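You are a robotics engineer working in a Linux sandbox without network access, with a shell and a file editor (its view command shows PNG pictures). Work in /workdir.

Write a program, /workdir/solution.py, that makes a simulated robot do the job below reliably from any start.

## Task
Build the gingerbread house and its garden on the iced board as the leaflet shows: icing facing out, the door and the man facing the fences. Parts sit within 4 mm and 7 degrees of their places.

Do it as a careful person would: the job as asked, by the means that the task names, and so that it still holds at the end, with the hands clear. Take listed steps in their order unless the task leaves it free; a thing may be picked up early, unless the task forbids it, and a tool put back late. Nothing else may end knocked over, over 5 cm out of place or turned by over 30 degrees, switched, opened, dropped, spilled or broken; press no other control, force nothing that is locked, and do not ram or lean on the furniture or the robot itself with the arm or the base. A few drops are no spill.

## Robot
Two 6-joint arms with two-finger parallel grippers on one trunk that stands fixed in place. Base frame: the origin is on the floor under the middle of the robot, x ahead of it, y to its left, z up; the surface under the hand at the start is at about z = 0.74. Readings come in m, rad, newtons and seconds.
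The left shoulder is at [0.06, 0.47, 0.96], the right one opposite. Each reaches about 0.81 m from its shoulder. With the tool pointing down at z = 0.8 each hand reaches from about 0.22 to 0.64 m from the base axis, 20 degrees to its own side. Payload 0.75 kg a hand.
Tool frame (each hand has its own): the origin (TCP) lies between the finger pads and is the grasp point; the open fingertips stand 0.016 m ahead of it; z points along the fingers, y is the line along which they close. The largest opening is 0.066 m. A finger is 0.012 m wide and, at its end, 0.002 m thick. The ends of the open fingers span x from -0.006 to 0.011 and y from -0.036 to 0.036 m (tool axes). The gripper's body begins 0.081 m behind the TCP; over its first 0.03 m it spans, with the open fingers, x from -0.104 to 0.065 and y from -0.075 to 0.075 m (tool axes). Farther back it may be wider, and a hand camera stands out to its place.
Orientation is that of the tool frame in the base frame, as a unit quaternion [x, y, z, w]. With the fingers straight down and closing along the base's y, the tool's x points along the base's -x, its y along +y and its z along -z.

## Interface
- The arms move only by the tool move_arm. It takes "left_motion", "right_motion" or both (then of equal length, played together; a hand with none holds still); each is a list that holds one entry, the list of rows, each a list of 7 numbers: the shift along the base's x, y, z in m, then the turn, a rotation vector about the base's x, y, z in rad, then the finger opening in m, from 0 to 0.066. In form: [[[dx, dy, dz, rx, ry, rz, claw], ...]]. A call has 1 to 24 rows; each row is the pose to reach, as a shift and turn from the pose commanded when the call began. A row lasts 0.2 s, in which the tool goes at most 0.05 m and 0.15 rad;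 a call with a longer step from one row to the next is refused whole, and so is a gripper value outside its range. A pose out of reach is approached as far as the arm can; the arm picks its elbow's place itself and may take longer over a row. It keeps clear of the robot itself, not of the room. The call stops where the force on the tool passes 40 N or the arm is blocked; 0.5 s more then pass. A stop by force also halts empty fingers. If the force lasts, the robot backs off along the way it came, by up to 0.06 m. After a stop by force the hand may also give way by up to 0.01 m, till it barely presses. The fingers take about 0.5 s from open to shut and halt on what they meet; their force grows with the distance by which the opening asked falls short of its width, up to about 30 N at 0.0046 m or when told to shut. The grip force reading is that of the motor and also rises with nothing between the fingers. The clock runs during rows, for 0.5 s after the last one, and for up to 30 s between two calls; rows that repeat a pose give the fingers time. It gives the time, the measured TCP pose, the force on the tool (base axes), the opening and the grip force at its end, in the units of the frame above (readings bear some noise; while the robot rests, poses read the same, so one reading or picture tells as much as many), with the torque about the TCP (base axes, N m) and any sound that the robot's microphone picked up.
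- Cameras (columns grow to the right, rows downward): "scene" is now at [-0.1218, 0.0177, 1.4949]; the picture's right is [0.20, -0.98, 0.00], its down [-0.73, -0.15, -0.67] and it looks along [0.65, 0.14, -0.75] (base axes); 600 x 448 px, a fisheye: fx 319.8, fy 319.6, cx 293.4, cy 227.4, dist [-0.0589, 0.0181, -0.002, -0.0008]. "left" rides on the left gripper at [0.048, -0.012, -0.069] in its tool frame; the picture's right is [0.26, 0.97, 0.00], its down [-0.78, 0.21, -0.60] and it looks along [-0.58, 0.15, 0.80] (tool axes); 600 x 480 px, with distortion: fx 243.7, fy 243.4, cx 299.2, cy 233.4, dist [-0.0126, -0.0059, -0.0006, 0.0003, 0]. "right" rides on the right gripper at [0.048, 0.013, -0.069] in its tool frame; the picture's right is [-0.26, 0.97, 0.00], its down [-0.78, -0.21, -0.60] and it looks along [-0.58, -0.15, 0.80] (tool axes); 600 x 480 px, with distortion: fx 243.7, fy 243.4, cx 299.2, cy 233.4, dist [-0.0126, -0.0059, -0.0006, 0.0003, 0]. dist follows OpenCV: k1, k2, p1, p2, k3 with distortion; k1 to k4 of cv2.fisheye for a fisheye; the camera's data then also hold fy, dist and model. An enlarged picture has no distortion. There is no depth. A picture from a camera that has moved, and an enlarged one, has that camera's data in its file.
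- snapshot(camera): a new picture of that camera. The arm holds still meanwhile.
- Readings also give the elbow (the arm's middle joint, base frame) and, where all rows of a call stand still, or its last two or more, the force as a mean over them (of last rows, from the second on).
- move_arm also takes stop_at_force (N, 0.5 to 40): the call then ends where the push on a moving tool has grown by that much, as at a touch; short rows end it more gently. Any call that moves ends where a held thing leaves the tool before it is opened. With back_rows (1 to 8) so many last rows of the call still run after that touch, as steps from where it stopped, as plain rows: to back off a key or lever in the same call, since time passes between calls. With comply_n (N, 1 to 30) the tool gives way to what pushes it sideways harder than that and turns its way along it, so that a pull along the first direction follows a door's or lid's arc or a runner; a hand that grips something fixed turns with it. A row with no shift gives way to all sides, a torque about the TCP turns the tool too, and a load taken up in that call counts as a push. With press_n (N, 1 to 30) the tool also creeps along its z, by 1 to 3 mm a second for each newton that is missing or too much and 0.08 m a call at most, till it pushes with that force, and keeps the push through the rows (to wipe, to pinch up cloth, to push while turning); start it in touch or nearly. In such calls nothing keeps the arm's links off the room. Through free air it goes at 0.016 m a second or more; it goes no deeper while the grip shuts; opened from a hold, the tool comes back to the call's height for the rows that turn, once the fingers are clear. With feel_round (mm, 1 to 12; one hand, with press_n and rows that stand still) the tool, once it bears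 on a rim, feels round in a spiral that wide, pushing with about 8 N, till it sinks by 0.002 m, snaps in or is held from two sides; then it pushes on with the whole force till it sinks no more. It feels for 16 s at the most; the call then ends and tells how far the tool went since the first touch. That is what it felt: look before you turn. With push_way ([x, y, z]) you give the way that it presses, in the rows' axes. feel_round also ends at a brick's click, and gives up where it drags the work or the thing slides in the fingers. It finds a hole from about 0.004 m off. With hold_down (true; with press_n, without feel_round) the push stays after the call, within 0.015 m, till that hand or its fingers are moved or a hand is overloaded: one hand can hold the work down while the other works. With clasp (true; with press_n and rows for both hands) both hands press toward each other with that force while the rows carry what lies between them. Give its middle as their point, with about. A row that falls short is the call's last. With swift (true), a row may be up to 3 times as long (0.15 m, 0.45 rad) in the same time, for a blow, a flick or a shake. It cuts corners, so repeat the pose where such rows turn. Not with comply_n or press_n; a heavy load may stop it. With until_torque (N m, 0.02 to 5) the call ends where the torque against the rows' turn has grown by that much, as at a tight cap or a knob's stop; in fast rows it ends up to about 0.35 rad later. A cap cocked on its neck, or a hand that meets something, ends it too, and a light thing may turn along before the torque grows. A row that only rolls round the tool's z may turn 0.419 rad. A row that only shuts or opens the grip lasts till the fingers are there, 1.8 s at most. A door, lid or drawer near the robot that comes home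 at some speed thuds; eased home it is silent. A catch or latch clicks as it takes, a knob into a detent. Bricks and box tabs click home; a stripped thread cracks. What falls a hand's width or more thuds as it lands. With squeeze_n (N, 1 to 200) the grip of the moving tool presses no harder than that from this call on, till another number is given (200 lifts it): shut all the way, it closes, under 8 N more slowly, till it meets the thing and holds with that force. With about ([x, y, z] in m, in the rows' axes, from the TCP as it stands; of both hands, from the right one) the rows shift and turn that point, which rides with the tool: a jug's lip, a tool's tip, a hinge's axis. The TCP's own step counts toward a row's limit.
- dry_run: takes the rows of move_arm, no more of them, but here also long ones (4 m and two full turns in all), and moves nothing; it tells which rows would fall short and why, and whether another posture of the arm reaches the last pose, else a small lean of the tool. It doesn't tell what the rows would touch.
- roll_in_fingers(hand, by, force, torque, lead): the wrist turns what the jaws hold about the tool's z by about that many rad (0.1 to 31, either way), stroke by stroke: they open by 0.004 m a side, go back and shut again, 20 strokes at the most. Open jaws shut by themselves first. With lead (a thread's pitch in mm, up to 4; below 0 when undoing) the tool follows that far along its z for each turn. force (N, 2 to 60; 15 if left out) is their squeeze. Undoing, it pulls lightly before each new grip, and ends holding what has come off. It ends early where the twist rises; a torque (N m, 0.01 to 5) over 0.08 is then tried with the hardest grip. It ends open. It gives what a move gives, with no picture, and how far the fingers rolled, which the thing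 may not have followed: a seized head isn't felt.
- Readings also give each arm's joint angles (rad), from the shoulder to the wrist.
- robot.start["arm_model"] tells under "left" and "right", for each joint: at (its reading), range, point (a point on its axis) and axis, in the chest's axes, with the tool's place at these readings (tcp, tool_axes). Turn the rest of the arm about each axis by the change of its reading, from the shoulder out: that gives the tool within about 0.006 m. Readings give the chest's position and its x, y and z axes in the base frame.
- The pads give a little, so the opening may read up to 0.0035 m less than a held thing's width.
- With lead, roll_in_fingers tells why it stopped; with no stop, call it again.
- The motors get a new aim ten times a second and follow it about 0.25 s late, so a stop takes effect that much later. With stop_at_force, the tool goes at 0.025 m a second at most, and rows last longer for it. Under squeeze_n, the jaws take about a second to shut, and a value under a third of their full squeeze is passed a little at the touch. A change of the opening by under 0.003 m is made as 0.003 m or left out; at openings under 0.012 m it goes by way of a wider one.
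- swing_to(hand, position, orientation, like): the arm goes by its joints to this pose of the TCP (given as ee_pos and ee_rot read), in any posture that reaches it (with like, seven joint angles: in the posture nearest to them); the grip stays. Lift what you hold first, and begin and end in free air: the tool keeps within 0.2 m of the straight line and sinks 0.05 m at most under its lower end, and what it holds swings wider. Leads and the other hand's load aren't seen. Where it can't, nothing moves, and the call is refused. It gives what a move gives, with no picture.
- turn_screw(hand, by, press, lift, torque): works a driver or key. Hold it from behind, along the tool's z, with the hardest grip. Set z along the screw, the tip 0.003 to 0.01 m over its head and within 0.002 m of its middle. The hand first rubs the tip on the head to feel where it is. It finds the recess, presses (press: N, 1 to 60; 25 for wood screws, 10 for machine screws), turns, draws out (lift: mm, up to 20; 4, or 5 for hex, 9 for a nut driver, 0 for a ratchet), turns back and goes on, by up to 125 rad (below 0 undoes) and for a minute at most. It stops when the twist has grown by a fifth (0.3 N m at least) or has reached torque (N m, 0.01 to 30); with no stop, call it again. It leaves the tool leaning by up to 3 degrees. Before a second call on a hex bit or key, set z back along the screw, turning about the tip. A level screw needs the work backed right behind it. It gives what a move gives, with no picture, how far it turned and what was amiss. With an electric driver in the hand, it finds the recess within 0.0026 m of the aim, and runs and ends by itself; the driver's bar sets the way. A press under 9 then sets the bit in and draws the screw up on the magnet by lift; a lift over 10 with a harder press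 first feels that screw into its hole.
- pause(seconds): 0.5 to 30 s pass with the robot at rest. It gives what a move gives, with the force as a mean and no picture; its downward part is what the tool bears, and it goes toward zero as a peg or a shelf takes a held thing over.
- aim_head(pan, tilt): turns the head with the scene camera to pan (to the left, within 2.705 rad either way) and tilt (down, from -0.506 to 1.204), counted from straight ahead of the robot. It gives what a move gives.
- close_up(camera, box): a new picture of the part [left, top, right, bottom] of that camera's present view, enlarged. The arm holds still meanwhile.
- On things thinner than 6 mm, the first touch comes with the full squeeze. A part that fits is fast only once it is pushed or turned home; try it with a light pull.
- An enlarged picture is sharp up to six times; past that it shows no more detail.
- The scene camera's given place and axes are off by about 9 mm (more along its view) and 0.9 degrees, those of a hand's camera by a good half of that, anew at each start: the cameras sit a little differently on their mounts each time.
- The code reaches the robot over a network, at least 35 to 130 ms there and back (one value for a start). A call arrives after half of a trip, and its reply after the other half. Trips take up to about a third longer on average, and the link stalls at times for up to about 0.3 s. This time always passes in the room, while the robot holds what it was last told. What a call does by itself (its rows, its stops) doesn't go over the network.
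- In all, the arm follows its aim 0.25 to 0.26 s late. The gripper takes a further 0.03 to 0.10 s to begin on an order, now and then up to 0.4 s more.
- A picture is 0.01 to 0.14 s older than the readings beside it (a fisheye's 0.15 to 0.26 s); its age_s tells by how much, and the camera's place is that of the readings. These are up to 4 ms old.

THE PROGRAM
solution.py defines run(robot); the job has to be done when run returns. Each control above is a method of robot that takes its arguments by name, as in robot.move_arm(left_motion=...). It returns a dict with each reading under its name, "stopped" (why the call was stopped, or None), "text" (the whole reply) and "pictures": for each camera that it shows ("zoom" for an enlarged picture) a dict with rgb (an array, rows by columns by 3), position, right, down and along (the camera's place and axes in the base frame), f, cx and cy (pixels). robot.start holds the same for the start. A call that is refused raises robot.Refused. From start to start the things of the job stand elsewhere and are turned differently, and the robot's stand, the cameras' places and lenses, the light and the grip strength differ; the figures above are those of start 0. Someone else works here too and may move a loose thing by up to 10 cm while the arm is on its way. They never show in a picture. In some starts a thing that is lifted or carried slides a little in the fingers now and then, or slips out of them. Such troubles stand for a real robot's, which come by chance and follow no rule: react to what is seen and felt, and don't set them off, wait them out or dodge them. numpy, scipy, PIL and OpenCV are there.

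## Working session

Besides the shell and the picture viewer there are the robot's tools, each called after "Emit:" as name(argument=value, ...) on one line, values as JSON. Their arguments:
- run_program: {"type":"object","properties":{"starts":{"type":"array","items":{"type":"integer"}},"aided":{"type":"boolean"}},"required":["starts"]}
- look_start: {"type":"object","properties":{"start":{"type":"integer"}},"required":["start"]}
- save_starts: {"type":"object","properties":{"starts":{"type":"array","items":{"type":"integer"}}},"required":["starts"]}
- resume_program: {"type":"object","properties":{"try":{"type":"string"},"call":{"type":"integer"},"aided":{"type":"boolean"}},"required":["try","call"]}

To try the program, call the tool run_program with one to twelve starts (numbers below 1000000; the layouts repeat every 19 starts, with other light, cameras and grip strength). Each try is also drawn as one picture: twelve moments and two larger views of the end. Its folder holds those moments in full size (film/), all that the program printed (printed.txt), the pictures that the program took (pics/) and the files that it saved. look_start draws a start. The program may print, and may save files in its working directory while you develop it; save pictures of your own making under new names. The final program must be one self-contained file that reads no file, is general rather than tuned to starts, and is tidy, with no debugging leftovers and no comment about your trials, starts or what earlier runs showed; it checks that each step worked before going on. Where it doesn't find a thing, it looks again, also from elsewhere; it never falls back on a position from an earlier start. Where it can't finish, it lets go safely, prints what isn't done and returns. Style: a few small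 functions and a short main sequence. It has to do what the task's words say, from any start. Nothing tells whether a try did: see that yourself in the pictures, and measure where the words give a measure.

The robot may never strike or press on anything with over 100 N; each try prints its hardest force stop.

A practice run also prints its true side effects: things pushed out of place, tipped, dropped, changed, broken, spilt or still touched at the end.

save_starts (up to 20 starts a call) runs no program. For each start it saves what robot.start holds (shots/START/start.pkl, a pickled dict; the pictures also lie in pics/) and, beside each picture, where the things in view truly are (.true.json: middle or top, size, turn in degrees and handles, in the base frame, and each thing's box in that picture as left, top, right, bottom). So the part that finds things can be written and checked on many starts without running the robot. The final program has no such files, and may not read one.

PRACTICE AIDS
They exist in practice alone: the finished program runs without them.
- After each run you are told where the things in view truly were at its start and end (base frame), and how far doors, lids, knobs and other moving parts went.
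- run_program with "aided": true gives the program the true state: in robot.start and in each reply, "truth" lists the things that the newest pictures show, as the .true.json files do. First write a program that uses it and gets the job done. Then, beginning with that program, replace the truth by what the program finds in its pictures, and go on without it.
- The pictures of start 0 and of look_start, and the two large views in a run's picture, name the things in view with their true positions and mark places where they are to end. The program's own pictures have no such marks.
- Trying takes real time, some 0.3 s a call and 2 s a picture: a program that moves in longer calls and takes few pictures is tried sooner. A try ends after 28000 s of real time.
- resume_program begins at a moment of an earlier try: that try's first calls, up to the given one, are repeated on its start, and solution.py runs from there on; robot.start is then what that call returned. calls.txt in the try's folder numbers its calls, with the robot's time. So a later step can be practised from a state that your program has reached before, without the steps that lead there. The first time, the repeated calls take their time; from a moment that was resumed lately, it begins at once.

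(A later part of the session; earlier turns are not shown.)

```bash
cd /workdir/dev; cat base0.py e1.py devlib.py models0.py; cat ../lay.txt | head -60
```

```text
import pickle, time
import numpy as np
import cv2
from scipy.spatial.transform import Rotation

def rot(v): return cv2.Rodrigues(np.asarray(v,float))[0]
def rotvec(R): return Rotation.from_matrix(R).as_rotvec()
def unit(v): v=np.asarray(v,float); return v/np.linalg.norm(v)
def pose(p=(0,0,0),R=np.eye(3)):
    T=np.eye(4); T[:3,:3]=R; T[:3,3]=p; return T
def inv(T): return pose(-T[:3,:3].T@T[:3,3],T[:3,:3].T)
def frame(z,y):
    z=unit(z); y=unit(np.array(y,float)-z*np.dot(y,z)); return np.column_stack([np.cross(y,z),y,z])
def Rz(a): return rot([0,0,a])
def Ry(a): return rot([0,a,0])
def Rx(a): return rot([a,0,0])
UP,FORE,HAND=0.30594,0.3,0.1997
def fk(side,q):
    s=1 if side=='left' else -1
    R=Rz(-s*q[0])@Ry(q[1])
    e=np.array([0.06,0.47*s,0.96])+R@[0.06,0,0.3]
    R=R@Ry(q[2]); w=e+R@[0,0,FORE]
    R=R@Rz(-s*q[3])@Ry(q[4])@Rz(-s*q[5])@Rz(0)
    return pose(w+R[:,2]*HAND,R)
def ik(side,T):
    s=1 if side=='left' else -1
    w=T[:3,3]-T[:3,2]*HAND-[0.06,0.47*s,0.96]
    a=np.arctan2(w[1],w[0]); d=np.linalg.norm(w)
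    c=(d*d-UP*UP-FORE*FORE)/(2*UP*FORE)
    if abs(c)>1: return None
    b=np.arccos(c); off=np.arctan2(0.06,0.3)
    up=np.arctan2(np.hypot(w[0],w[1]),w[2])-np.arctan2(FORE*np.sin(b),UP+FORE*np.cos(b))
    q1,q2=up-off,b+off
    M=(Rz(a)@Ry(q1+q2)).T@T[:3,:3]
    return np.array([-s*a,q1,q2,-s*np.arctan2(M[1,2],M[0,2]),np.arccos(np.clip(M[2,2],-1,1)),-s*np.arctan2(M[2,1],-M[2,0])])

class Bot:
    def __init__(s,robot):
        s.r=robot; s.o=robot.start; s.log=[]; s.claw={'left':0.066,'right':0.066}; s.t0=time.time()
    def T(s,side): return pose(s.o[side+'_ee_pos'],Rotation.from_quat(s.o[side+'_ee_rot']).as_matrix())
    def q(s,side): return np.delete(np.array(s.o[side+'_joint angles']),2)
    def call(s,side,Ts,**kw):
        A=s.T(side)
        for i in range(0,len(Ts),24):
            rows=[[*(T[:3,3]-A[:3,3]),*rotvec(T[:3,:3]@A[:3,:3].T),s.claw[side]] for T in Ts[i:i+24]]
            s.o=s.r.move_arm(**{side+'_motion':[[[float(x) for x in r] for r in rows]]},**kw)
            A=Ts[i:i+24][-1]
            if s.o['stopped']: print('STOP',s.o['stopped']); break
    def line(s,side,T,step=0.04,**kw):
        A=s.T(side); r=rotvec(T[:3,:3]@A[:3,:3].T); d=T[:3,3]-A[:3,3]
        n=int(max(np.linalg.norm(d)/step,np.linalg.norm(r)/0.13))+1
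        s.call(side,[pose(A[:3,3]+d*k/n,rot(r*k/n)@A[:3,:3]) for k in range(1,n+1)],**kw)
    def joints(s,side,T):
        q1=ik(side,T); assert q1 is not None,T
        q0=ik(side,s.T(side))
        if q0 is None: q0=s.q(side)
        Ts=[fk(side,q0+(q1-q0)*k/200) for k in range(201)]
        out=[];A=Ts[0]
        for a,b in zip(Ts,Ts[1:]):
            if np.linalg.norm(b[:3,3]-A[:3,3])>0.045 or np.linalg.norm(rotvec(b[:3,:3]@A[:3,:3].T))>0.135: out.append(a);A=a
        s.call(side,out+[Ts[-1]])
    def grip(s,side,w,**kw):
        s.claw[side]=w; s.call(side,[s.T(side)]*2,**kw)
    def keep(s,tag,o,cam):
        p=o['pictures'].get('zoom') or o['pictures'][cam]
        d={k:v for k,v in s.o.items() if k not in('pictures','text','arm_model','truth')}
        s.log.append(dict(tag=tag,cam=cam,pic=p,read=d,truth=o.get('truth')))
    def zoom(s,cam,box,tag=''):
        o=s.r.close_up(camera=cam,box=[int(x) for x in box]); s.keep(tag,o,cam); return o['pictures']['zoom']
    def snap(s,cam,tag=''):
        o=s.r.snapshot(camera=cam); s.keep(tag,o,cam); return o['pictures'][cam]
    def save(s): pickle.dump(s.log,open('log.pkl','wb'))
CAM={'left':(np.array([0.048,-0.012,-0.069]),np.array([0.26,0.97,0]),np.array([-0.58,0.15,0.80])),'right':(np.array([0.048,0.013,-0.069]),np.array([-0.26,0.97,0]),np.array([-0.58,-0.15,0.80]))}
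def cam_T(side):
    p,r,a=CAM[side]; a=unit(a); r=unit(r-a*(a@r)); return pose(p,np.column_stack([r,np.cross(a,r),a]))
def project(p,P):
    d=np.atleast_2d(P)-p['position']; c=np.column_stack([d@p['right'],d@p['down'],d@p['along']])
    K=np.array([[p['f'],0,p['cx']],[0,p.get('fy',p['f']),p['cy']],[0,0,1]])
    if p.get('model')=='fisheye': return cv2.fisheye.projectPoints(c.reshape(-1,1,3),np.zeros(3),np.zeros(3),K,np.array(p['dist']))[0].reshape(-1,2)
    return cv2.projectPoints(c.reshape(-1,1,3),np.zeros(3),np.zeros(3),K,np.array(p.get('dist',np.zeros(5))))[0].reshape(-1,2)
def view_pose(side,target,az,el,dist,up=0.42):
    """tool pose whose camera sees target from azimuth az (direction of view), el below horizontal"""
    v=np.array([np.cos(az)*np.cos(el),np.sin(az)*np.cos(el),-np.sin(el)])
    y=np.array([-np.sin(az),np.cos(az),0])
    z=rot(y*(0.63-up))@v
    R=frame(z,y)
    return pose(np.array(target)-v*dist-R@CAM[side][0],R)
def handpic(b,side):
    T=b.T(side)@cam_T(side); p=dict(b.r.start['pictures'][side]); p.update(position=T[:3,3],right=T[:3,0],down=T[:3,1],along=T[:3,2]); return p
def zoom_at(b,side,P,h,tag):
    u,v=project(handpic(b,side),P)[0]; u=np.clip(u,h,600-h); v=np.clip(v,h,480-h)
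    return b.zoom(side,[u-h,v-h,u+h,v+h],tag)

def run(robot):
    b=Bot(robot)
    D=frame([0,0,-1],[0,1,0])
    park={'left':pose([0.22,0.62,1.08],D),'right':pose([0.22,-0.62,1.08],D)}
    for s in park: b.line(s,park[s])
    b.o=robot.aim_head(pan=0.0,tilt=0.9)
    sp=b.snap('scene','scene')
    th={}
    for t in b.log[-1]['truth']: th.setdefault(t['name'],[]).append(np.array(t['centre']))
    def sz(P,h,tag):
        u,v=project(sp,P)[0]; b.zoom('scene',[u-h,v-h,u+h,v+h],tag)
    B=th['iced board'][0]; W=(th['gingerbread door gable'][0]+max(th['gingerbread side wall'],key=lambda p:p[0]))/2; M=th['gingerbread man'][0]
    sz(B,62,'s_board'); sz(W,55,'s_walls'); sz(M,55,'s_trim')
    for r in th['gingerbread roof']: sz(r,50,'s_roof')
    sz(th['candy stick'][0],50,'s_candy')
    def view(side,P,az,el,dist,hs,tag):
        T=view_pose(side,P,np.radians(az),np.radians(el),dist)
        if ik(side,T) is None or T[2,3]<0.84: print('skip',tag,T[:3,3]); return
        b.joints(side,T)
        for h in hs: zoom_at(b,side,P,h,tag)
        print(tag,T[:3,3].round(3),np.round(b.T(side)[:3,3]-T[:3,3],4),round(time.time()-b.t0),b.o['time'])
    view('left',B,0,88,0.30,[240,150],'board')
    view('left',B+[0.05,0,0],0,88,0.20,[110],'board')
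    view('left',B+[-0.06,0,0],0,88,0.20,[130],'board')
    view('left',B+[0.02,0.11,0],0,88,0.20,[110],'board')
    view('left',B,-60,50,0.30,[150],'board')
    view('left',B,-90,40,0.28,[150],'board')
    view('left',W,0,88,0.30,[240,140],'walls')
    view('left',W+[0.02,0,0.01],-10,40,0.27,[110],'walls')
    view('left',W,-90,50,0.28,[140],'walls')
    for r in th['gingerbread roof']:
        view('left',r,0,88,0.22,[110],'roof')
        view('left',r,-20,45,0.24,[110],'roof')
    b.joints('left',pose([0.35,0.15,1.05],frame([0,-1,0],[1,0,0])))
    sz([0.35,0.22,1.05],90,'s_hand')
    b.joints('left',pose([0.35,0.15,1.05],frame([0,-1,0],[0,0,1])))
    sz([0.35,0.22,1.05],90,'s_hand')
    b.joints('left',park['left'])
    view('right',B,0,88,0.30,[240],'board')
    view('right',B,60,50,0.30,[150],'board')
    view('right',B+[-0.03,-0.06,0],30,45,0.24,[110],'board')
    view('right',M,0,88,0.28,[150],'trim')
    view('right',M,0,40,0.25,[150,70],'trim')
    view('right',M,90,50,0.28,[140],'trim')
    C=th['candy stick'][0]
    view('right',C,0,88,0.2,[110],'candy')
    view('right',C,80,50,0.22,[110],'candy')
    view('right',th['red lollipop'][0],0,88,0.2,[70],'lolly')
    b.joints('right',park['right'])
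    b.save()
import pickle,time,sys
for f in('p1_geo.py','p2_solid.py','p4_eye.py'): exec(open('/workdir/dev/'+f).read())
from show import sheet
np.set_printoptions(precision=3,suppress=True,linewidth=170)
def camT(p):
    U,_,V=np.linalg.svd(np.column_stack([p['right'],p['down'],p['along']])); return pose(p['position'],U@V)
def cov(t,r,l=1e-5): return np.diag(np.r_[np.broadcast_to(t,3)*MM,np.broadcast_to(r,3)*DEG,l]**2)
def carry(A,C):
    M=np.eye(7); M[:6,:6]=adjoint(A); return M@C@M.T
def draw(view,names,im=None,lens=0):
    im=np.ascontiguousarray(view.image.astype(np.uint8)) if im is None else im
    for n in names:
        pts,nr,sd=view.marks(n,view.things[n][1],900)
        if len(pts)==0: continue
        px,_=view.motion(pts,view.things[n][1])
        o,w=edge_offsets(view,px,nr,sd,3)
        ok=((np.abs(o)<1.3)&(w>0.15)).any(1)
        for p,k in zip(px,ok): cv2.circle(im,(int(p[0]*16),int(p[1]*16)),14,(0,255,0) if k else (255,0,255),-1,cv2.LINE_AA,4)
    return im
WALL,CLOTH,PLATE,ICING,DARK,RIBBON=(170,165,155),(88,113,136),(200,203,205),(236,228,214),(45,32,30),(165,35,48)
GREEN,BISCUIT,WOOD,WAFER,PINK,RED,YELLOW,BLACK,BLUE=(45,130,48),(178,104,55),(205,165,108),(200,170,100),(238,175,190),(185,28,35),(220,170,25),(42,42,42),(45,95,180)
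D=dict(bz=10,bzr=8,bzr0=0.5,brd=1.5,bx=149.4,by=111.4,rb=0.3,sz=23,wall=5.3,ch=2.5,chz=3,cl=0.7,fl=11,hy=35,hx=55.5,hd=50.5,ix=45.8,iy=40.8,hwall=7,hsz=23,isz=23,ich=2.5,ichz=3,hchz=3,hch=2.5,
 tx=115,ty=60,tw=9,my=-58,mw=14,fx=50,fy=-94,fw=28,gx=112,gy=-40,gr0=13.25,gr1=8,gz=31,
 s1x=-6,s1y=-78,s2x=5,s2y=-86,s3x=-5,s3y=-95,s4x=5,s4y=-104,s5x=4,s5y=-40,sr=4,sh=4)
def socket(D,x,y,a,b,colour,floor,h=''):
    a,b=a+D['cl'],b+D['cl']; top=D[h+'sz']
    prof=[(0,D['bz']),(0,top-D[h+'chz']),(D[h+'ch'],top),(D[h+'wall'],top),(D[h+'wall'],D['bz'])]
    cs=[(1,1),(1,-1),(-1,-1),(-1,1),(1,1)]
    out=[(np.array([(x+i*(a+o),y+j*(b+o),z) for o,z in prof for i,j in pr]),colour) for pr in zip(cs,cs[1:])]
    return out+[(box(x-a,x+a,y-b,y+b,D['bz']-1,D['fl']),floor)]
def sweet(x,y,z,r,h): return lathe(x,y,[(0.8*r,z),(r,z+0.35*h),(0.75*r,z+0.75*h),(0.3*r,z+h)],12)
def board(D):
    P=[(np.vstack([box(-D['bx']+o,D['bx']-o,-D['by']+o,D['by']-o,0,z) for o,z in((0,D['bz']-D['brd']),(D['brd'],D['bz']))]),PLATE),
       (box(-D['bx']-D['rb'],D['bx']+D['rb'],-108,108,D['bzr0'],D['bzr']),RIBBON),(box(-146,146,-D['by']-D['rb'],D['by']+D['rb'],D['bzr0'],D['bzr']),RIBBON)]
    P+=socket(D,0,D['hy'],D['hx'],D['hd'],ICING,DARK,'h')+socket(D,0,D['my'],D['mw'],4,ICING,DARK)
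    P.append((np.vstack([box(-D['ix']+o,D['ix']-o,D['hy']-D['iy']+o,D['hy']+D['iy']-o,D['bz'],z) for o,z in((0,D['isz']-D['ichz']),(D['ich'],D['isz']))]),ICING))
    for s in(1,-1):
        P+=socket(D,s*D['tx'],D['ty'],D['tw'],4,ICING,DARK)+socket(D,s*D['fx'],D['fy'],D['fw'],4,ICING,DARK)
        P.append((lathe(s*D['gx'],D['gy'],[(D['gr0'],D['bz']),(D['gr1'],D['gz'])]),GREEN))
    for k,c in enumerate((RED,GREEN,YELLOW,BLUE,PINK)):
        P.append((sweet(D[f's{k+1}x'],D[f's{k+1}y'],D['bz'],D['sr'],D['sh']),c))
    return P
def table(D): return [(box(150,1050,-800,800,-30,0),CLOTH)]
D.update(bz=12,bzr=10,bzr0=1.5,bx=149.7,by=111.7,sz=24.5,wall=5.5,chz=2.4,cl=0.5,fl=12.5,hx=55,hd=50,ix=46.5,iy=41.5,hsz=26.7,isz=26.9,ichz=2.6,hchz=2.6,gr0=13.8,gz=31,sh=2)
D.update(Ge=66,Ga=121,Gw=55,Gt=4,pu=47,pb=6.5,pt=4.5,pl=11,pm=6,Gi=50.5,Gie=64,Gia=113,Gi0=17,tr=1.3,dr=13.5,dz=47,d0=16,dR=16,wz=86,wR=8,wr=2,cx=33.5,cz=28,cd=14,cr=3.8,oz=57,oR=18,bz_=25,
 Sw=41,Sh=63,Sx=19,Sz=33,Sa=11,Sb=12.5,
 t0=9,tz0=17,t1=25,t2=11,tz1=40,t3=19,t4=8,tz2=60,t5=13,tz3=84,ti=1.6,
 m0=14,mz0=8,m1=10.5,mz1=35,m2=11,mz2=47,ma=23,maz0=35,maz1=46,ma1=22,mh=58.5,mr=10.5,mb=24,mbd=8.2,
 Fw=28,Fz=32,Ft=42,Fs=18.5,Fs2=28,Fh=1.2,Fx=26,
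 Rx=47.5,Ry=66,Rt=8,Rh=46,Ra=7,Rb=5.5,Mr=9.5,Mz=28,Mc=2,Rsx=34,Rsy=10.5,Rsd=21,Rsr=3.3,
 Wbz=10.5,Wsz=22.5,Wch=2.5,Wchz=2.4,Wwall=5.5,Wx=66,Wy=125,W0=-105,W1=-35,W2=35,W3=105,Tx=88,Ty=110,Tt=42,Tty=85,Tf=42,Tfy=-85,Th=62,Thy=0,Thr=7.5,Thz=27.5,
 Lr=11.3,Lb=12,Lbh=2.2,Lc=63.5,Ls=2.3,Cr=6.5,Cl=63,Kx=13,Ky=48,Kz=4,Kv=42,Kt=3,Kh=16,Kh0=10,Kg=8)
def tube(path,r,y=-4):
    out=[]
    for a,b in zip(path,path[1:]):
        a,b=np.array(a,float),np.array(b,float); n=unit(b-a)[::-1]*(1,-1)
        out.append((np.array([(*(p+s*r*n)[:1],y-h*r,(p+s*r*n)[1]) for p in(a,b) for s,h in((1,0),(1,0.5),(0.45,1.1),(-0.45,1.1),(-1,0.5),(-1,0))]),ICING))
    return out
def stud(x,z,r,colour,y=-4): return (np.array([(p[0],y-p[2],p[1]) for p in sweet(x,z,0,r,0.5*r)]),colour)
def arc(x,z,r,a0,a1,n): return [(x+r*np.cos(a*DEG),z+r*np.sin(a*DEG)) for a in np.linspace(a0,a1,n+1)]
def gable(D):
    t=D['Gt']
    P=[(slab([(-D['Gw'],0),(D['Gw'],0),(D['Gw'],D['Ge']),(0,D['Ga']),(-D['Gw'],D['Ge'])],-t,t),BISCUIT)]
    u=unit([D['Gw'],D['Ge']-D['Ga']]); n=np.array([-u[1],u[0]]); c=np.array([0,D['Ga']])+D['pu']*u
    peg=slab([c+s*w*u+h*n for w,h in((D['pb'],-1),(D['pb'],D['pm']),(D['pt'],D['pl'])) for s in(1,-1)],-t,t)
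    P+=[(p,BISCUIT) for p in mirrored(peg)]
    return P+tube([(-D['Gi'],D['Gi0']),(-D['Gi'],D['Gie']),(0,D['Gia']),(D['Gi'],D['Gie']),(D['Gi'],D['Gi0'])],D['tr'])
def door(D):
    P=gable(D)+[(slab([(D['dr'],D['d0']),*arc(0,D['dz'],D['dr'],0,180,8),(-D['dr'],D['d0'])],-4.6,-3.9),RED)]
    P+=tube([(D['dR'],D['Gi0']),*arc(0,D['dz'],D['dR'],0,180,8),(-D['dR'],D['Gi0'])],D['tr'])
    P+=[(p,GREEN) for p,_ in tube(arc(0,D['wz'],D['wR'],0,360,10),D['wr'])]
    return P+[stud(s*D['cx'],D['cz']+k*D['cd'],D['cr'],c) for s in(1,-1) for k,c in enumerate((YELLOW,GREEN,PINK))]
def window(D):
    P=gable(D)+tube(arc(0,D['oz'],D['oR'],0,360,16),D['tr'])+tube([(-D['oR'],D['oz']),(D['oR'],D['oz'])],1.1)+tube([(0,D['oz']-D['oR']),(0,D['oz']+D['oR'])],1.1)
    return P+[stud(0,D['oz'],3.6,YELLOW)]+[stud(x,D['bz_'],D['cr'],BLUE) for x in(-30,-10,10,30)]
def side(D):
    P=[(box(-D['Sw'],D['Sw'],-4,4,0,D['Sh']),BISCUIT)]
    for x in(-D['Sx'],D['Sx']):
        a,b,z=D['Sa'],D['Sb'],D['Sz']
        P+=[(box(x-a,x+a,-4.3,-3.9,z-b,z+b),YELLOW)]
        for k in(-1,0,1): P+=tube([(x-a,z+k*b),(x+a,z+k*b)],1.0)+tube([(x+k*a,z-b),(x+k*a,z+b)],1.0)
    return P
def sym(o): return [(s*x,z) for x,z in o for s in(1,-1)]
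def tree(D):
    tiers=[[(D['t1'],D['tz0']),(D['t2'],D['tz1'])],[(D['t3'],D['tz1']),(D['t4'],D['tz2'])],[(D['t5'],D['tz2']),(0.3,D['tz3'])]]
    P=[(slab(sym([(D['t0'],0),(D['t0'],D['tz0'])])),BISCUIT)]+[(slab(sym(t)),BISCUIT) for t in tiers]
    P+=[(slab(sym([(max(x-D['ti'],0.1),z-(x<1)*3) for x,z in t]),-4.3,-3.9),(50,125,50)) for t in tiers]
    return P+[stud(x,z,2.3,c,-4.3) for x,z,c in((-1,65,RED),(5,46,PINK),(-7,29,YELLOW),(11,24,RED))]
def man(D):
    P=[(slab(sym([(D['m0'],0),(D['m0'],D['mz0']),(D['m1'],D['mz1'])])),BISCUIT),(slab(sym([(D['m1'],D['mz1']),(D['ma1'],D['maz0']),(D['ma'],D['maz1']),(D['m2'],D['mz2']),(4,D['mz2']+2)])),BISCUIT),(slab(circle(0,D['mh'],D['mr'])),BISCUIT)]
    return P+[stud(0,D['mb']+k*D['mbd'],2.5,c) for k,c in enumerate((RED,GREEN,RED))]+[stud(x,D['mh']+2.3,1.6,ICING) for x in(-4,4)]+tube(arc(0,D['mh']-1,5.5,205,335,3),1.0)
def fence(D):
    w=D['Fw']; P=[(box(-w,w,-4,4,0,D['Fz']),WAFER)]
    P+=[(slab([(x-w/4,D['Fz']),(x+w/4,D['Fz']),(x,D['Ft'])]),WAFER) for x in np.array([-3,-1,1,3])*w/4]
    return P+[(box(-D['Fx'],D['Fx'],-4.2,4.2,z-D['Fh'],z+D['Fh']),(80,45,25)) for z in(D['Fs'],D['Fs2'])]
def roof(D):
    x,y,t,h,a,b=(D[k] for k in('Rx','Ry','Rt','Rh','Ra','Rb'))
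    P=[(p,BISCUIT) for p in mirrored(box(a,x,-y,y,0,t))+[box(-a,a,y0,y1,0,t) for y0,y1 in((-y,-h-b),(b-h,h-b),(h+b,y))]]
    P+=[(lathe(0,0,[(D['Mr'],t),(D['Mr'],D['Mz']-D['Mc']),(D['Mr']-D['Mc'],D['Mz'])]),PINK)]
    return P+[(sweet(s*D['Rsx'],s*(2.5-k)*D['Rsd'],t,D['Rsr'],2),(YELLOW,GREEN,RED)[k%3]) for s in(1,-1) for k in range(6)]
def wsock(D,x,y,a): return socket(dict(cl=D['cl'],bz=D['Wbz'],sz=D['Wsz'],ch=D['Wch'],chz=D['Wchz'],wall=D['Wwall'],fl=D['Wbz']+0.5),x,y,a,4,WOOD,(110,80,50))
def wstand(D): return [(box(-D['Wx'],D['Wx'],-D['Wy'],D['Wy'],0,D['Wbz']),WOOD)]+[p for k,a in enumerate((41,41,55,55)) for p in wsock(D,0,D[f'W{k}'],a)]
def tstand(D):
    P=[(box(-D['Tx'],D['Tx'],-D['Ty'],D['Ty'],0,D['Wbz']),WOOD)]+wsock(D,0,0,14)
    for s in(1,-1): P+=wsock(D,s*D['Tt'],D['Tty'],9)+wsock(D,s*D['Tf'],D['Tfy'],28)+[(lathe(s*D['Th'],D['Thy'],[(D['Thr'],D['Wbz']),(D['Thr'],D['Thz'])]),WOOD)]
    return P
def lolly(D,c):
    r=D['Lr']
    return [(lathe(0,0,[(r*np.cos(a),D['Lc']+r*np.sin(a)) for a in np.linspace(-80,80,9)*DEG],16),c),(lathe(0,0,[(D['Lb'],D['Lc']-D['Lbh']),(D['Lb'],D['Lc']+D['Lbh'])],16),c),(lathe(0,0,[(0.5*D['Ls'],0),(D['Ls'],1.8),(D['Ls'],D['Lc'])],12),ICING)]
def candy(D): return [(lathe(0,0,[(D['Cr'],-D['Cl']),(D['Cr'],D['Cl'])]),(215,208,200))]
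def rest(D):
    return [(box(-D['Kx'],D['Kx'],-D['Ky'],D['Ky'],0,D['Kz']),WOOD)]+[(p,WOOD) for y in(-D['Kv'],D['Kv']) for p in mirrored(slab([(0,0),(D['Kx'],0),(D['Kx'],D['Kh']),(D['Kg'],D['Kh']),(0,D['Kh0'])],y-D['Kt'],y+D['Kt']))]
KINDS=dict(table=table,board=board,door=door,window=window,side=side,tree=tree,man=man,fence=fence,roof=roof,wstand=wstand,tstand=tstand,red=lambda D:lolly(D,RED),yellow=lambda D:lolly(D,YELLOW),candy=candy,rest=rest)
START 0 [0.204, 0.843] [0.2715, 0.1003, 1.069] [0.4188, -0.2503, 1.0059] [-0.1218  0.0177  1.4949] 319.8 [-0.0001, -0.0002, 0.9603] [0.06, 0.47, 0.0]
   biscuit tree               [0.613, -0.426, 0.793] [0.05, 0.008, 0.084] -98.0 0 [0.751, 0.835] {}
   biscuit tree               [0.625, -0.343, 0.793] [0.05, 0.008, 0.084] -98.0 0 [0.751, 0.835] {}
   candy stick                [0.57, -0.519, 0.758] [0.013, 0.013, 0.126] -94.0 90 [0.752, 0.765] {}
   gingerbread door gable     [0.552, 0.199, 0.812] [0.11, 0.01, 0.121] -85.0 0 [0.751, 0.872] {}
   gingerbread man            [0.535, -0.372, 0.786] [0.046, 0.008, 0.069] -98.0 0 [0.751, 0.82] {}
   gingerbread roof           [0.405, 0.412, 0.754] [0.095, 0.132, 0.028] -114.0 0 [0.74, 0.768] {}
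   gingerbread roof           [0.749, 0.36, 0.754] [0.095, 0.132, 0.028] 51.0 0 [0.74, 0.768] {}
   gingerbread side wall      [0.413, 0.187, 0.783] [0.082, 0.008, 0.063] -85.0 0 [0.751, 0.814] {}
   gingerbread side wall      [0.483, 0.193, 0.783] [0.082, 0.008, 0.063] -85.0 0 [0.751, 0.814] {}
   gingerbread window gable   [0.623, 0.206, 0.812] [0.11, 0.008, 0.121] -85.0 0 [0.751, 0.872] {}
   iced board                 [0.498, -0.078, 0.756] [0.3, 0.224, 0.032] -90.0 0 [0.74, 0.771] {}
   red lollipop               [0.799, -0.422, 0.748] [0.024, 0.024, 0.075] 64.0 81 [0.728, 0.769] {}
   trimmings stand            [0.535, -0.372, 0.754] [0.176, 0.22, 0.028] -98.0 0 [0.74, 0.767] {}
   wafer fence                [0.445, -0.402, 0.772] [0.056, 0.008, 0.042] -98.0 0 [0.751, 0.793] {}
   wafer fence                [0.457, -0.319, 0.772] [0.056, 0.008, 0.042] -98.0 0 [0.751, 0.793] {}
   yellow lollipop            [0.498, -0.486, 0.748] [0.024, 0.024, 0.075] 122.0 81 [0.725, 0.771] {}
START 1 [-0.438, 1.018] [0.337, 0.1046, 1.0] [0.3242, -0.1395, 1.055] [-0.1389 -0.0319  1.4807] 319.8 [0.0001, 0.0001, 0.9603] [0.06, 0.47, 0.0]
   biscuit tree               [0.548, -0.275, 0.793] [0.05, 0.008, 0.084] -87.0 0 [0.751, 0.835] {}
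   biscuit tree               [0.553, -0.359, 0.793] [0.05, 0.008, 0.084] -87.0 0 [0.751, 0.835] {}
   candy stick                [0.339, -0.486, 0.758] [0.013, 0.013, 0.126] -57.0 90 [0.752, 0.765] {}
   gingerbread door gable     [0.51, 0.219, 0.812] [0.11, 0.01, 0.121] -94.0 0 [0.751, 0.872] {}
   gingerbread man            [0.466, -0.322, 0.786] [0.046, 0.008, 0.069] -87.0 0 [0.751, 0.82] {}
   gingerbread roof           [0.382, 0.356, 0.754] [0.095, 0.132, 0.028] -90.0 0 [0.74, 0.768] {}
   gingerbread roof           [0.675, 0.341, 0.754] [0.095, 0.132, 0.028] 69.0 0 [0.74, 0.768] {}
   gingerbread side wall      [0.371, 0.23, 0.783] [0.082, 0.008, 0.063] -94.0 0 [0.751, 0.814] {}
   gingerbread side wall      [0.441, 0.225, 0.783] [0.082, 0.008, 0.063] -94.0 0 [0.751, 0.814] {}
   gingerbread window gable   [0.581, 0.214, 0.812] [0.11, 0.008, 0.121] -94.0 0 [0.751, 0.872] {}
   iced board                 [0.462, -0.042, 0.756] [0.3, 0.224, 0.032] -90.0 0 [0.74, 0.771] {}
   red lollipop               [0.606, -0.315, 0.748] [0.024, 0.024, 0.075] 12.0 81 [0.726, 0.771] {}
   wafer fence                [0.379, -0.284, 0.772] [0.056, 0.008, 0.042] -87.0 0 [0.751, 0.793] {}
   wafer fence                [0.383, -0.368, 0.772] [0.056, 0.008, 0.042] -87.0 0 [0.751, 0.793] {}
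   wall stand                 [0.476, 0.222, 0.751] [0.132, 0.25, 0.023] -94.0 0 [0.74, 0.762] {}
   yellow lollipop            [0.57, -0.458, 0.748] [0.024, 0.024, 0.075] 170.0 81 [0.725, 0.771] {}
START 2 [-0.384, 1.201] [0.3518, 0.001, 0.9518] [0.4095, -0.3946, 0.9983] [-0.1509 -0.0227  1.4683] 319.8 [0.0001, 0.0, 0.9601] [0.06, 0.47, 0.0]
   biscuit tree               [0.517, -0.462, 0.793] [0.05, 0.008, 0.084] -90.0 0 [0.751, 0.835] {}
   biscuit tree               [0.517, -0.378, 0.793] [0.05, 0.008, 0.084] -90.0 0 [0.751, 0.835] {}
   candy stick                [0.366, -0.591, 0.758] [0.013, 0.013, 0.126] -91.0 90 [0.752, 0.765] {}
   gingerbread door gable     [0.486, 0.11, 0.812] [0.11, 0.01, 0.121] -92.0 0 [0.751, 0.872] {}
   gingerbread man            [0.432, -0.42, 0.786] [0.046, 0.008, 0.069] -90.0 0 [0.751, 0.82] {}
   gingerbread roof           [0.352, 0.342, 0.754] [0.095, 0.132, 0.028] -90.0 0 [0.74, 0.768] {}
   gingerbread roof           [0.715, 0.247, 0.754] [0.095, 0.132, 0.028] 126.0 0 [0.74, 0.768] {}
   gingerbread side wall      [0.347, 0.114, 0.783] [0.082, 0.008, 0.063] -92.0 0 [0.751, 0.814] {}
   gingerbread side wall      [0.417, 0.112, 0.783] [0.082, 0.008, 0.063] -92.0 0 [0.751, 0.814] {}
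   gingerbread window gable   [0.557, 0.108, 0.812] [0.11, 0.008, 0.121] -92.0 0 [0.751, 0.872] {}
   iced board                 [0.427, -0.148, 0.756] [0.3, 0.224, 0.032] -90.0 0 [0.74, 0.771] {}
   red lollipop               [0.313, -0.67, 0.748] [0.024, 0.024, 0.075] 20.0 81 [0.727, 0.769] {}
   wafer fence                [0.347, -0.462, 0.772] [0.056, 0.008, 0.042] -90.0 0 [0.751, 0.793] {}
   wafer fence                [0.347, -0.378, 0.772] [0.056, 0.008, 0.042] -90.0 0 [0.751, 0.793] {}
   wall stand                 [0.452, 0.111, 0.751] [0.132, 0.25, 0.023] -92.0 0 [0.74, 0.762] {}
   yellow lollipop            [0.575, -0.637, 0.748] [0.024, 0.024, 0.075] -22.0 81 [0.727, 0.769] {}
START 3 [-0.093, 0.635] [0.3185, 0.1524, 1.0562] [0.269, -0.1046, 1.0596] [-0.1098 -0.009   1.5142] 319.8 [0.0, 0.0002, 0.9599] [0.06, 0.47, 0.0]
   biscuit tree               [0.56, -0.376, 0.793] [0.05, 0.008, 0.084] -92.0 0 [0.751, 0.835] {}
   biscuit tree               [0.563, -0.292, 0.793] [0.05, 0.008, 0.084] -92.0 0 [0.751, 0.835] {}
   candy stick                [0.505, -0.493, 0.758] [0.013, 0.013, 0.126] -105.0 90 [0.752, 0.765] {}
   gingerbread door gable     [0.497, 0.22, 0.812] [0.11, 0.01, 0.121] -89.0 0 [0.751, 0.872] {}
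   gingerbread man            [0.476, -0.33, 0.786] [0.046, 0.008, 0.069] -92.0 0 [0.751, 0.82] {}
   gingerbread roof           [0.361, 0.459, 0.754] [0.095, 0.132, 0.028] 36.0 0 [0.74, 0.768] {}
   gingerbread roof           [0.642, 0.375, 0.754] [0.095, 0.132, 0.028] -133.0 0 [0.74, 0.768] {}
   gingerbread side wall      [0.358, 0.219, 0.783] [0.082, 0.008, 0.063] -89.0 0 [0.751, 0.814] {}
```

View /workdir/start0/pics/000_scene.png

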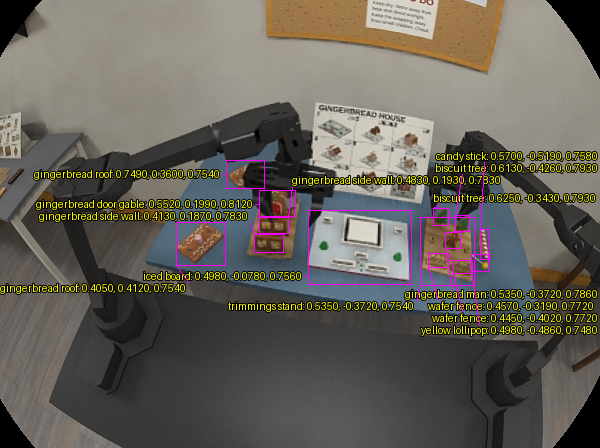

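```bash
cd /workdir/dev; cat ba.py t5.py show.py rect.py; ls ../runs/005_start18 ../runs/005_start18/pics | head -70; timeout 60 python -c "
import pickle
D=pickle.load(open('ba5.pkl','rb'))[0]
print({k:round(float(v),1) for k,v in D.items()})"
```

```text
exec(open('/workdir/dev/devlib.py').read())
class BA:
    """objs: name -> dict(kind, T, C prior cov(6), T0, parent(optional cam-rigid)); pics: list of dict(p, T, T0, C, lens key, names)"""
    def __init__(s,D,kinds): s.D=D; s.D0=dict(D); s.kinds=kinds; s.objs={}; s.cams={}; s.pics=[]; s.lens={}; s.rebuild()
    def rebuild(s): s.S={k:Solid(f(s.D)) for k,f in s.kinds.items()}
    def obj(s,name,kind,T,C): s.objs[name]=dict(kind=kind,T=T,T0=T,C=C[:6,:6]+1e-14*np.eye(6))
    def cam(s,name,T,C): s.cams[name]=dict(T=T,T0=T,C=C[:6,:6])
    def pic(s,p,cam,lens,names,rigid=()):
        s.pics.append(dict(p=p,cam=cam,lens=lens,names=names,rigid=rigid)); s.lens.setdefault(lens,0.0)
    def view(s,P):
        T=s.cams[P['cam']]['T']
        th={'table':(s.S['table'],pose([0,0,TABLE]))}
        th.update({n:(s.S[s.objs[n]['kind']],s.objs[n]['T']) for n in P['names']})
        th.update({n:(s.S[s.objs[n]['kind']],T@s.objs[n]['T']@off) for n,off in P['rigid']})
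        v=View(P['p'],T,th,s.lens[P['lens']]); v.balance(); return v
    def lock(s,P,name,C):
        v=s.view(P); T=v.things[name][1]
        x,I,sh,n=fit(v,name,T,carry(inv(T)@v.T,C)); c=s.cams[P['cam']]; c['T']=T@inv(v.things[name][1])@c['T']; return sh,n
    def lock_obj(s,P,name,C):
        v=s.view(P); T=v.things[name][1]
        x,I,sh,n=fit(v,name,T,C); s.objs[name]['T']=v.things[name][1]; return sh,n
    def step(s,free,reach=4,width=1.5,sig=3.0,lens_sig=0.01,verbose=False):
        idx={}; n=0
        for k in free: idx['d',k]=n; n+=1
        for k in s.lens: idx['l',k]=n; n+=1
        for k in s.objs: idx['o',k]=n; n+=6
        for k in s.cams: idx['c',k]=n; n+=6
        dC={}
        for kind,f in s.kinds.items():
            base=s.S[kind].corners; dC[kind]=[]
            for k in free:
                d=(np.vstack([np.asarray(p,float) for p,_ in f({**s.D,k:s.D[k]+0.01})])*MM-base)/0.01
                if np.abs(d).max()>1e-9: dC[kind].append((idx['d',k],d))
        rows=[]; stats={}
        for P in s.pics:
            v=s.view(P); P['gain']=v.gain
            for name,off in [(n_,None) for n_ in P['names']]+list(P['rigid']):
                T=v.things[name][1]; kind=s.objs[name]['kind']
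                pts,nr,sd=v.marks(name,T,700)
                if len(pts)<15: continue
                ends,part=v.source; px,flow=v.motion(pts,T); o,w=edge_offsets(v,px,nr,sd,reach)
                J=np.einsum('ij,ijk->ik',nr,flow)
                cols=[idx['l',P['lens']]]+list(range(idx['o',name],idx['o',name]+6)); Js=[J[:,6:],J[:,:6] if off is None else J[:,:6]@adjoint(inv(off))]
                if off is None: cols+=list(range(idx['c',P['cam']],idx['c',P['cam']]+6)); Js.append(-J[:,:6]@adjoint(inv(T)@v.T))
                for c,d in dC[kind]:
                    cols.append(c); Js.append(np.einsum('ij,ij->i',J[:,:3],d[ends[:,0]]*(1-part)+d[ends[:,1]]*part)[:,None])
                rows.append((np.array(cols),np.hstack(Js),o,w,kind))
        H0=np.zeros((n,n)); g0=np.zeros(n)
        for k in free: i=idx['d',k]; H0[i,i]=1/sig**2; g0[i]=(s.D0[k]-s.D[k])/sig**2
        for k in s.lens: i=idx['l',k]; H0[i,i]=1/lens_sig**2; g0[i]=-s.lens[k]/lens_sig**2
        for t,dd in(('o',s.objs),('c',s.cams)):
            for k,o in dd.items():
                i=idx[t,k]; W=np.linalg.inv(o['C']); H0[i:i+6,i:i+6]=W; g0[i:i+6]=-W@twist_of(inv(o['T0'])@o['T'])
        x=np.zeros(n)
        for it in range(6):
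            H=H0.copy(); g=g0.copy(); stats={}
            for cols,J,o,w,kind in rows:
                m=o-(J@x[cols])[:,None]; ww=w/(1+(m/width)**2)**2; pk=np.arange(len(J)),ww.argmax(1)
                JW=J.T*ww[pk]; H[np.ix_(cols,cols)]+=JW@J; g[cols]+=JW@o[pk]
                stats.setdefault(kind,[]).append(np.where(w[pk]>0.15,m[pk],9))
            x=np.linalg.solve(H,g)
        sd=np.sqrt(np.diag(np.linalg.inv(H)))
        for k in free: s.D[k]+=x[idx['d',k]]
        for k in s.lens: s.lens[k]+=x[idx['l',k]]
        for t,dd in(('o',s.objs),('c',s.cams)):
            for k,o in dd.items(): o['T']=o['T']@nudge(x[idx[t,k]:idx[t,k]+6])
        s.rebuild()
        st={k:np.concatenate(v) for k,v in stats.items()}
        print(' '.join(f"{k}:{(abs(v)<1.3).mean():.2f}/{v[abs(v)<1.3].std():.2f}" for k,v in st.items()))
        if verbose:
            print(' '.join(f"{k}={s.D[k]:.2f}"+(f"(±{sd[idx['d',k]]:.1f})" if sd[idx['d',k]]>0.15 else '') for k in free))
            print('lens',{k:round(float(v),4) for k,v in s.lens.items()})
exec(open('/workdir/dev/ba.py').read()); exec(open('/workdir/dev/models0.py').read())
L=pickle.load(open('/workdir/runs/005_start18/log.pkl','rb'))
b=BA(D,KINDS); _,b.objs,b.cams,b.lens,b.pics=pickle.load(open('ba4.pkl','rb'))
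D.update(Kx=15.5,Ky=48,Kg=9,Rsy=0,Mc=1.2); b.D0=dict(D); b.rebuild()
names=b.pics[0]['names']
def lol(c,az): 
    d=np.array([np.cos(az*DEG)*0.988,np.sin(az*DEG)*0.988,0.155]); return pose(np.array(c)-0.0375*d,axes(d,Z))
for n,c in(('red',(0.285,-0.368,0.748)),('yellow',(0.62,-0.427,0.748))):
    best=[]
    P=b.pics[3] if n=='red' else b.pics[6]
    names.append(n)
    for az in range(0,360,15):
        b.obj(n,n,lol(c,az),cov([1,.3,1],[.5,5,1])); sh,_=b.lock_obj(P,n,cov([2,.3,2],[.5,8,1])); best.append((sh,az,b.objs[n]['T']))
    sh,az,T=max(best,key=lambda x:x[0]); print(n,sh,az); b.obj(n,n,T,cov([1,1,1],[2,5,1]))
for P in b.pics:
    if P['cam'] in(27,28):
        p=P['p']; b.cams[P['cam']]['T']=camT(p)@inv(b.cams[23]['T0'])@b.cams[23]['T']; print(b.lock(P,'candy',cov(5,1.5)))
p=L[29]['pic']; b.cam(29,camT(p),cov(10,3)); b.pic(p,29,'right',names); b.cams[29]['T']=camT(p)@inv(b.cams[23]['T0'])@b.cams[23]['T']; print(b.lock(b.pics[-1],'red',cov(5,1.5)))
fixed=('ch','hch','ich','brd','rb','hy','hx','hd','tx','ty','my','fx','fy','gx','gy','fw','mw','tw','Wch','Rsy','Gw','Sw','Fw','Rx','Ry','Cl','Wx','Wy','Tx','Ty','m0','t0','mz0','Kh0')
free=[k for k in D if k not in fixed]
b.step([],8,4)
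for r,w in((8,4),(6,3),(5,2),(4,1.5),(4,1),(3,0.8)): b.step(free,r,w,verbose=w<0.9)
pickle.dump((b.D,b.objs,b.cams,b.lens,b.pics),open('ba5.pkl','wb'))
sheet([draw(b.view(P),names) for P in b.pics if P['cam'] in (13,15,25,27,28,29)],'/workdir/pics/m.png',3,1.0)
import sys,pickle,numpy as np,cv2
def sheet(ims,out,cols=3,scale=1.0,labels=None):
    h=max(i.shape[0] for i in ims); w=max(i.shape[1] for i in ims); rows=(len(ims)+cols-1)//cols
    W=np.zeros((h*rows,w*cols,3),np.uint8)
    for k,im in enumerate(ims):
        im=np.ascontiguousarray(im[...,::-1])
        if labels: cv2.putText(im,str(labels[k]),(4,16),0,0.55,(0,255,255),1,cv2.LINE_AA)
        W[k//cols*h:k//cols*h+im.shape[0],k%cols*w:k%cols*w+im.shape[1]]=im
    if scale!=1: W=cv2.resize(W,None,fx=scale,fy=scale,interpolation=cv2.INTER_AREA if scale<1 else cv2.INTER_CUBIC)
    cv2.imwrite(out,W)
if __name__=='__main__':
    L=pickle.load(open(sys.argv[1],'rb')); idx=[int(x) for x in sys.argv[4:]]
    sheet([L[i]['pic']['rgb'] for i in idx],'/workdir/pics/m.png',int(sys.argv[2]),float(sys.argv[3]),[f"{i} {L[i]['tag']} {L[i]['cam']}" for i in idx])
from base0 import *
def rectify(p,T,x0,x1,y0,y1,s=4,grid=10,C=None):
    """plane z=0 of T; picture right = +x, up = +y ; mm"""
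    xs=x0+(np.arange(int((x1-x0)*s))+.5)/s; ys=y1-(np.arange(int((y1-y0)*s))+.5)/s
    X,Y=np.meshgrid(xs,ys); P=np.stack([X,Y,0*X],-1).reshape(-1,3)/1000@T[:3,:3].T+T[:3,3]
    if C is None: C=pose(p['position'],np.column_stack([p['right'],p['down'],p['along']]))
    c=(P-C[:3,3])@C[:3,:3]; uv=(c[:,:2]/c[:,2:]*p['f']+[p['cx'],p['cy']]).reshape(*X.shape,2).astype(np.float32)
    im=cv2.remap(p['rgb'],uv[...,0],uv[...,1],cv2.INTER_CUBIC); ov=im.copy()
    for x in range(int(np.ceil(x0/grid))*grid,x1,grid):
        cv2.line(ov,(int((x-x0)*s),0),(int((x-x0)*s),9999),(0,255,255),1)
    for y in range(int(np.ceil(y0/grid))*grid,y1,grid):
        cv2.line(ov,(0,int((y1-y)*s)),(9999,int((y1-y)*s)),(0,255,255),1)
    im=cv2.addWeighted(im,.75,ov,.25,0)
    for x in range(int(np.ceil(x0/grid))*grid,x1,grid): cv2.putText(im,str(x),(int((x-x0)*s)-10,im.shape[0]-4),0,.38,(255,255,0),1,cv2.LINE_AA)
    for y in range(int(np.ceil(y0/grid))*grid,y1,grid): cv2.putText(im,str(y),(1,int((y1-y)*s)+4),0,.38,(255,255,0),1,cv2.LINE_AA)
    return im
../runs/005_start18:
calls.txt
film
film.png
log.pkl
pics
printed.txt
solution.py

../runs/005_start18/pics:
000_left.json
000_left.png
000_right.json
000_right.png
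000_scene.json
000_scene.png
005_scene.json
005_scene.png
006_zoom.json
006_zoom.png
007_zoom.json
007_zoom.png
008_zoom.json
008_zoom.png
009_zoom.json
009_zoom.png
010_zoom.json
010_zoom.png
011_zoom.json
011_zoom.png
013_zoom.json
013_zoom.png
016_zoom.json
016_zoom.png
018_zoom.json
018_zoom.png
021_zoom.json
021_zoom.png
023_zoom.json
023_zoom.png
024_zoom.json
024_zoom.png
027_zoom.json
027_zoom.png
029_zoom.json
029_zoom.png
032_zoom.json
032_zoom.png
034_zoom.json
034_zoom.png
037_zoom.json
037_zoom.png
039_zoom.json
039_zoom.png
042_zoom.json
042_zoom.png
046_zoom.json
046_zoom.png
052_zoom.json
052_zoom.png
054_zoom.json
054_zoom.png
056_zoom.json
056_zoom.png
059_zoom.json
059_zoom.png
060_zoom.json
060_zoom.png
062_zoom.json
062_zoom.png
{'bz': 11.6, 'bzr': 9.5, 'bzr0': -0.3, 'brd': 1.5, 'bx': 149.8, 'by': 111.8, 'rb': 0.3, 'sz': 24.4, 'wall': 5.5, 'ch': 2.5, 'chz': 2.3, 'cl': 0.5, 'fl': 12.5, 'hy': 35.0, 'hx': 55.0, 'hd': 50.0, 'ix': 46.6, 'iy': 41.6, 'hwall': 7.0, 'hsz': 26.5, 'isz': 26.7, 'ich': 2.5, 'ichz': 2.6, 'hchz': 2.6, 'hch': 2.5, 'tx': 115.0, 'ty': 60.0, 'tw': 9.0, 'my': -58.0, 'mw': 14.0, 'fx': 50.0, 'fy': -94.0, 'fw': 28.0, 'gx': 112.0, 'gy': -40.0, 'gr0': 13.6, 'gr1': 7.9, 'gz': 30.6, 's1x': -6.0, 's1y': -78.0, 's2x': 5.1, 's2y': -86.1, 's3x': -5.0, 's3y': -95.0, 's4x': 5.0, 's4y': -104.0, 's5x': 4.0, 's5y': -40.0, 'sr': 4.1, 'sh': 2.5, 'Ge': 65.2, 'Ga': 120.1, 'Gw': 55.0, 'Gt': 4.1, 'pu': 48.0, 'pb': 6.4, 'pt': 4.8, 'pl': 11.7, 'pm': 8.0, 'Gi': 50.3, 'Gie': 63.9, 'Gia': 113.2, 'Gi0': 17.7, 'tr': 1.3, 'dr': 15.2, 'dz': 48.0, 'd0': 17.1, 'dR': 16.2, 'wz': 86.3, 'wR': 8.0, 'wr': 1.8, 'cx': 33.0, 'cz': 28.5, 'cd': 14.1, 'cr': 3.9, 'oz': 58.1, 'oR': 18.1, 'bz_': 26.4, 'Sw': 41.0, 'Sh': 62.3, 'Sx': 19.1, 'Sz': 34.6, 'Sa': 11.0, 'Sb': 12.1, 't0': 9.0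, 'tz0': 17.5, 't1': 23.9, 't2': 11.2, 'tz1': 39.8, 't3': 18.6, 't4': 7.5, 'tz2': 60.2, 't5': 12.7, 'tz3': 85.6, 'ti': 1.1, 'm0': 14.0, 'mz0': 8.0, 'm1': 11.0, 'mz1': 34.8, 'm2': 11.0, 'mz2': 46.3, 'ma': 23.0, 'maz0': 34.4, 'maz1': 44.2, 'ma1': 21.8, 'mh': 57.8, 'mr': 10.7, 'mb': 24.3, 'mbd': 8.1, 'Fw': 28.0, 'Fz': 29.7, 'Ft': 41.5, 'Fs': 18.9, 'Fs2': 28.2, 'Fh': 1.9, 'Fx': 26.4, 'Rx': 47.5, 'Ry': 66.0, 'Rt': 7.1, 'Rh': 46.1, 'Ra': 7.8, 'Rb': 4.9, 'Mr': 10.9, 'Mz': 25.8, 'Mc': -0.0, 'Rsx': 31.0, 'Rsy': 0.0, 'Rsd': 20.6, 'Rsr': 3.5, 'Wbz': 9.5, 'Wsz': 21.2, 'Wch': 2.5, 'Wchz': 8.3, 'Wwall': 6.5, 'Wx': 66.0, 'Wy': 125.0, 'W0': -104.9, 'W1': -34.8, 'W2': 35.0, 'W3': 105.4, 'Tx': 88.0, 'Ty': 110.0, 'Tt': 42.1, 'Tty': 85.6, 'Tf': 42.2, 'Tfy': -85.0, 'Th': 64.3, 'Thy': 0.4, 'Thr': 8.9, 'Thz': 25.9, 'Lr': 11.4, 'Lb': 12.3, 'Lbh': 2.2, 'Lc': 63.4, 'Ls': 2.2, 'Cr': 6.5, 'Cl': 63.0, 'Kx': 16.0, 'Ky': 51.4, 'Kz': 4.0, 'Kv': 44.9, 'Kt': 4.2, 'Kh': 13.0, 'Kh0': 10.0, 'Kg': 6.6}
```

```bash
cd /workdir/dev; timeout 60 python -c "
import pickle
L=pickle.load(open('/workdir/runs/005_start18/log.pkl','rb'))
for i,l in enumerate(L): print(i,l['tag'],l['cam'],l['pic']['rgb'].shape,round(l['pic']['f']))
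"; timeout 60 python show.py ../runs/005_start18/log.pkl 3 1.0 0 7 12 16 20 21
```

```text
0 scene scene (448, 600, 3) 320
1 s_board scene (600, 600, 3) 1484
2 s_walls scene (600, 600, 3) 1496
3 s_trim scene (600, 600, 3) 1538
4 s_roof scene (600, 600, 3) 1219
5 s_roof scene (600, 600, 3) 1315
6 s_candy scene (600, 600, 3) 1565
7 board left (479, 600, 3) 436
8 board left (479, 600, 3) 518
9 board left (479, 600, 3) 379
10 board left (479, 600, 3) 379
11 walls left (479, 600, 3) 228
12 walls left (479, 600, 3) 406
13 walls left (479, 600, 3) 518
14 walls left (479, 600, 3) 407
15 roof left (479, 600, 3) 519
16 roof left (479, 600, 3) 517
17 roof left (479, 600, 3) 519
18 roof left (479, 600, 3) 519
19 s_hand scene (600, 600, 3) 808
20 s_hand scene (600, 600, 3) 808
21 board right (479, 600, 3) 379
22 board right (479, 600, 3) 517
23 trim right (479, 600, 3) 379
24 trim right (479, 600, 3) 379
25 trim right (479, 600, 3) 820
26 trim right (479, 600, 3) 407
27 candy right (479, 600, 3) 518
28 candy right (479, 600, 3) 520
29 lolly right (479, 600, 3) 821
```

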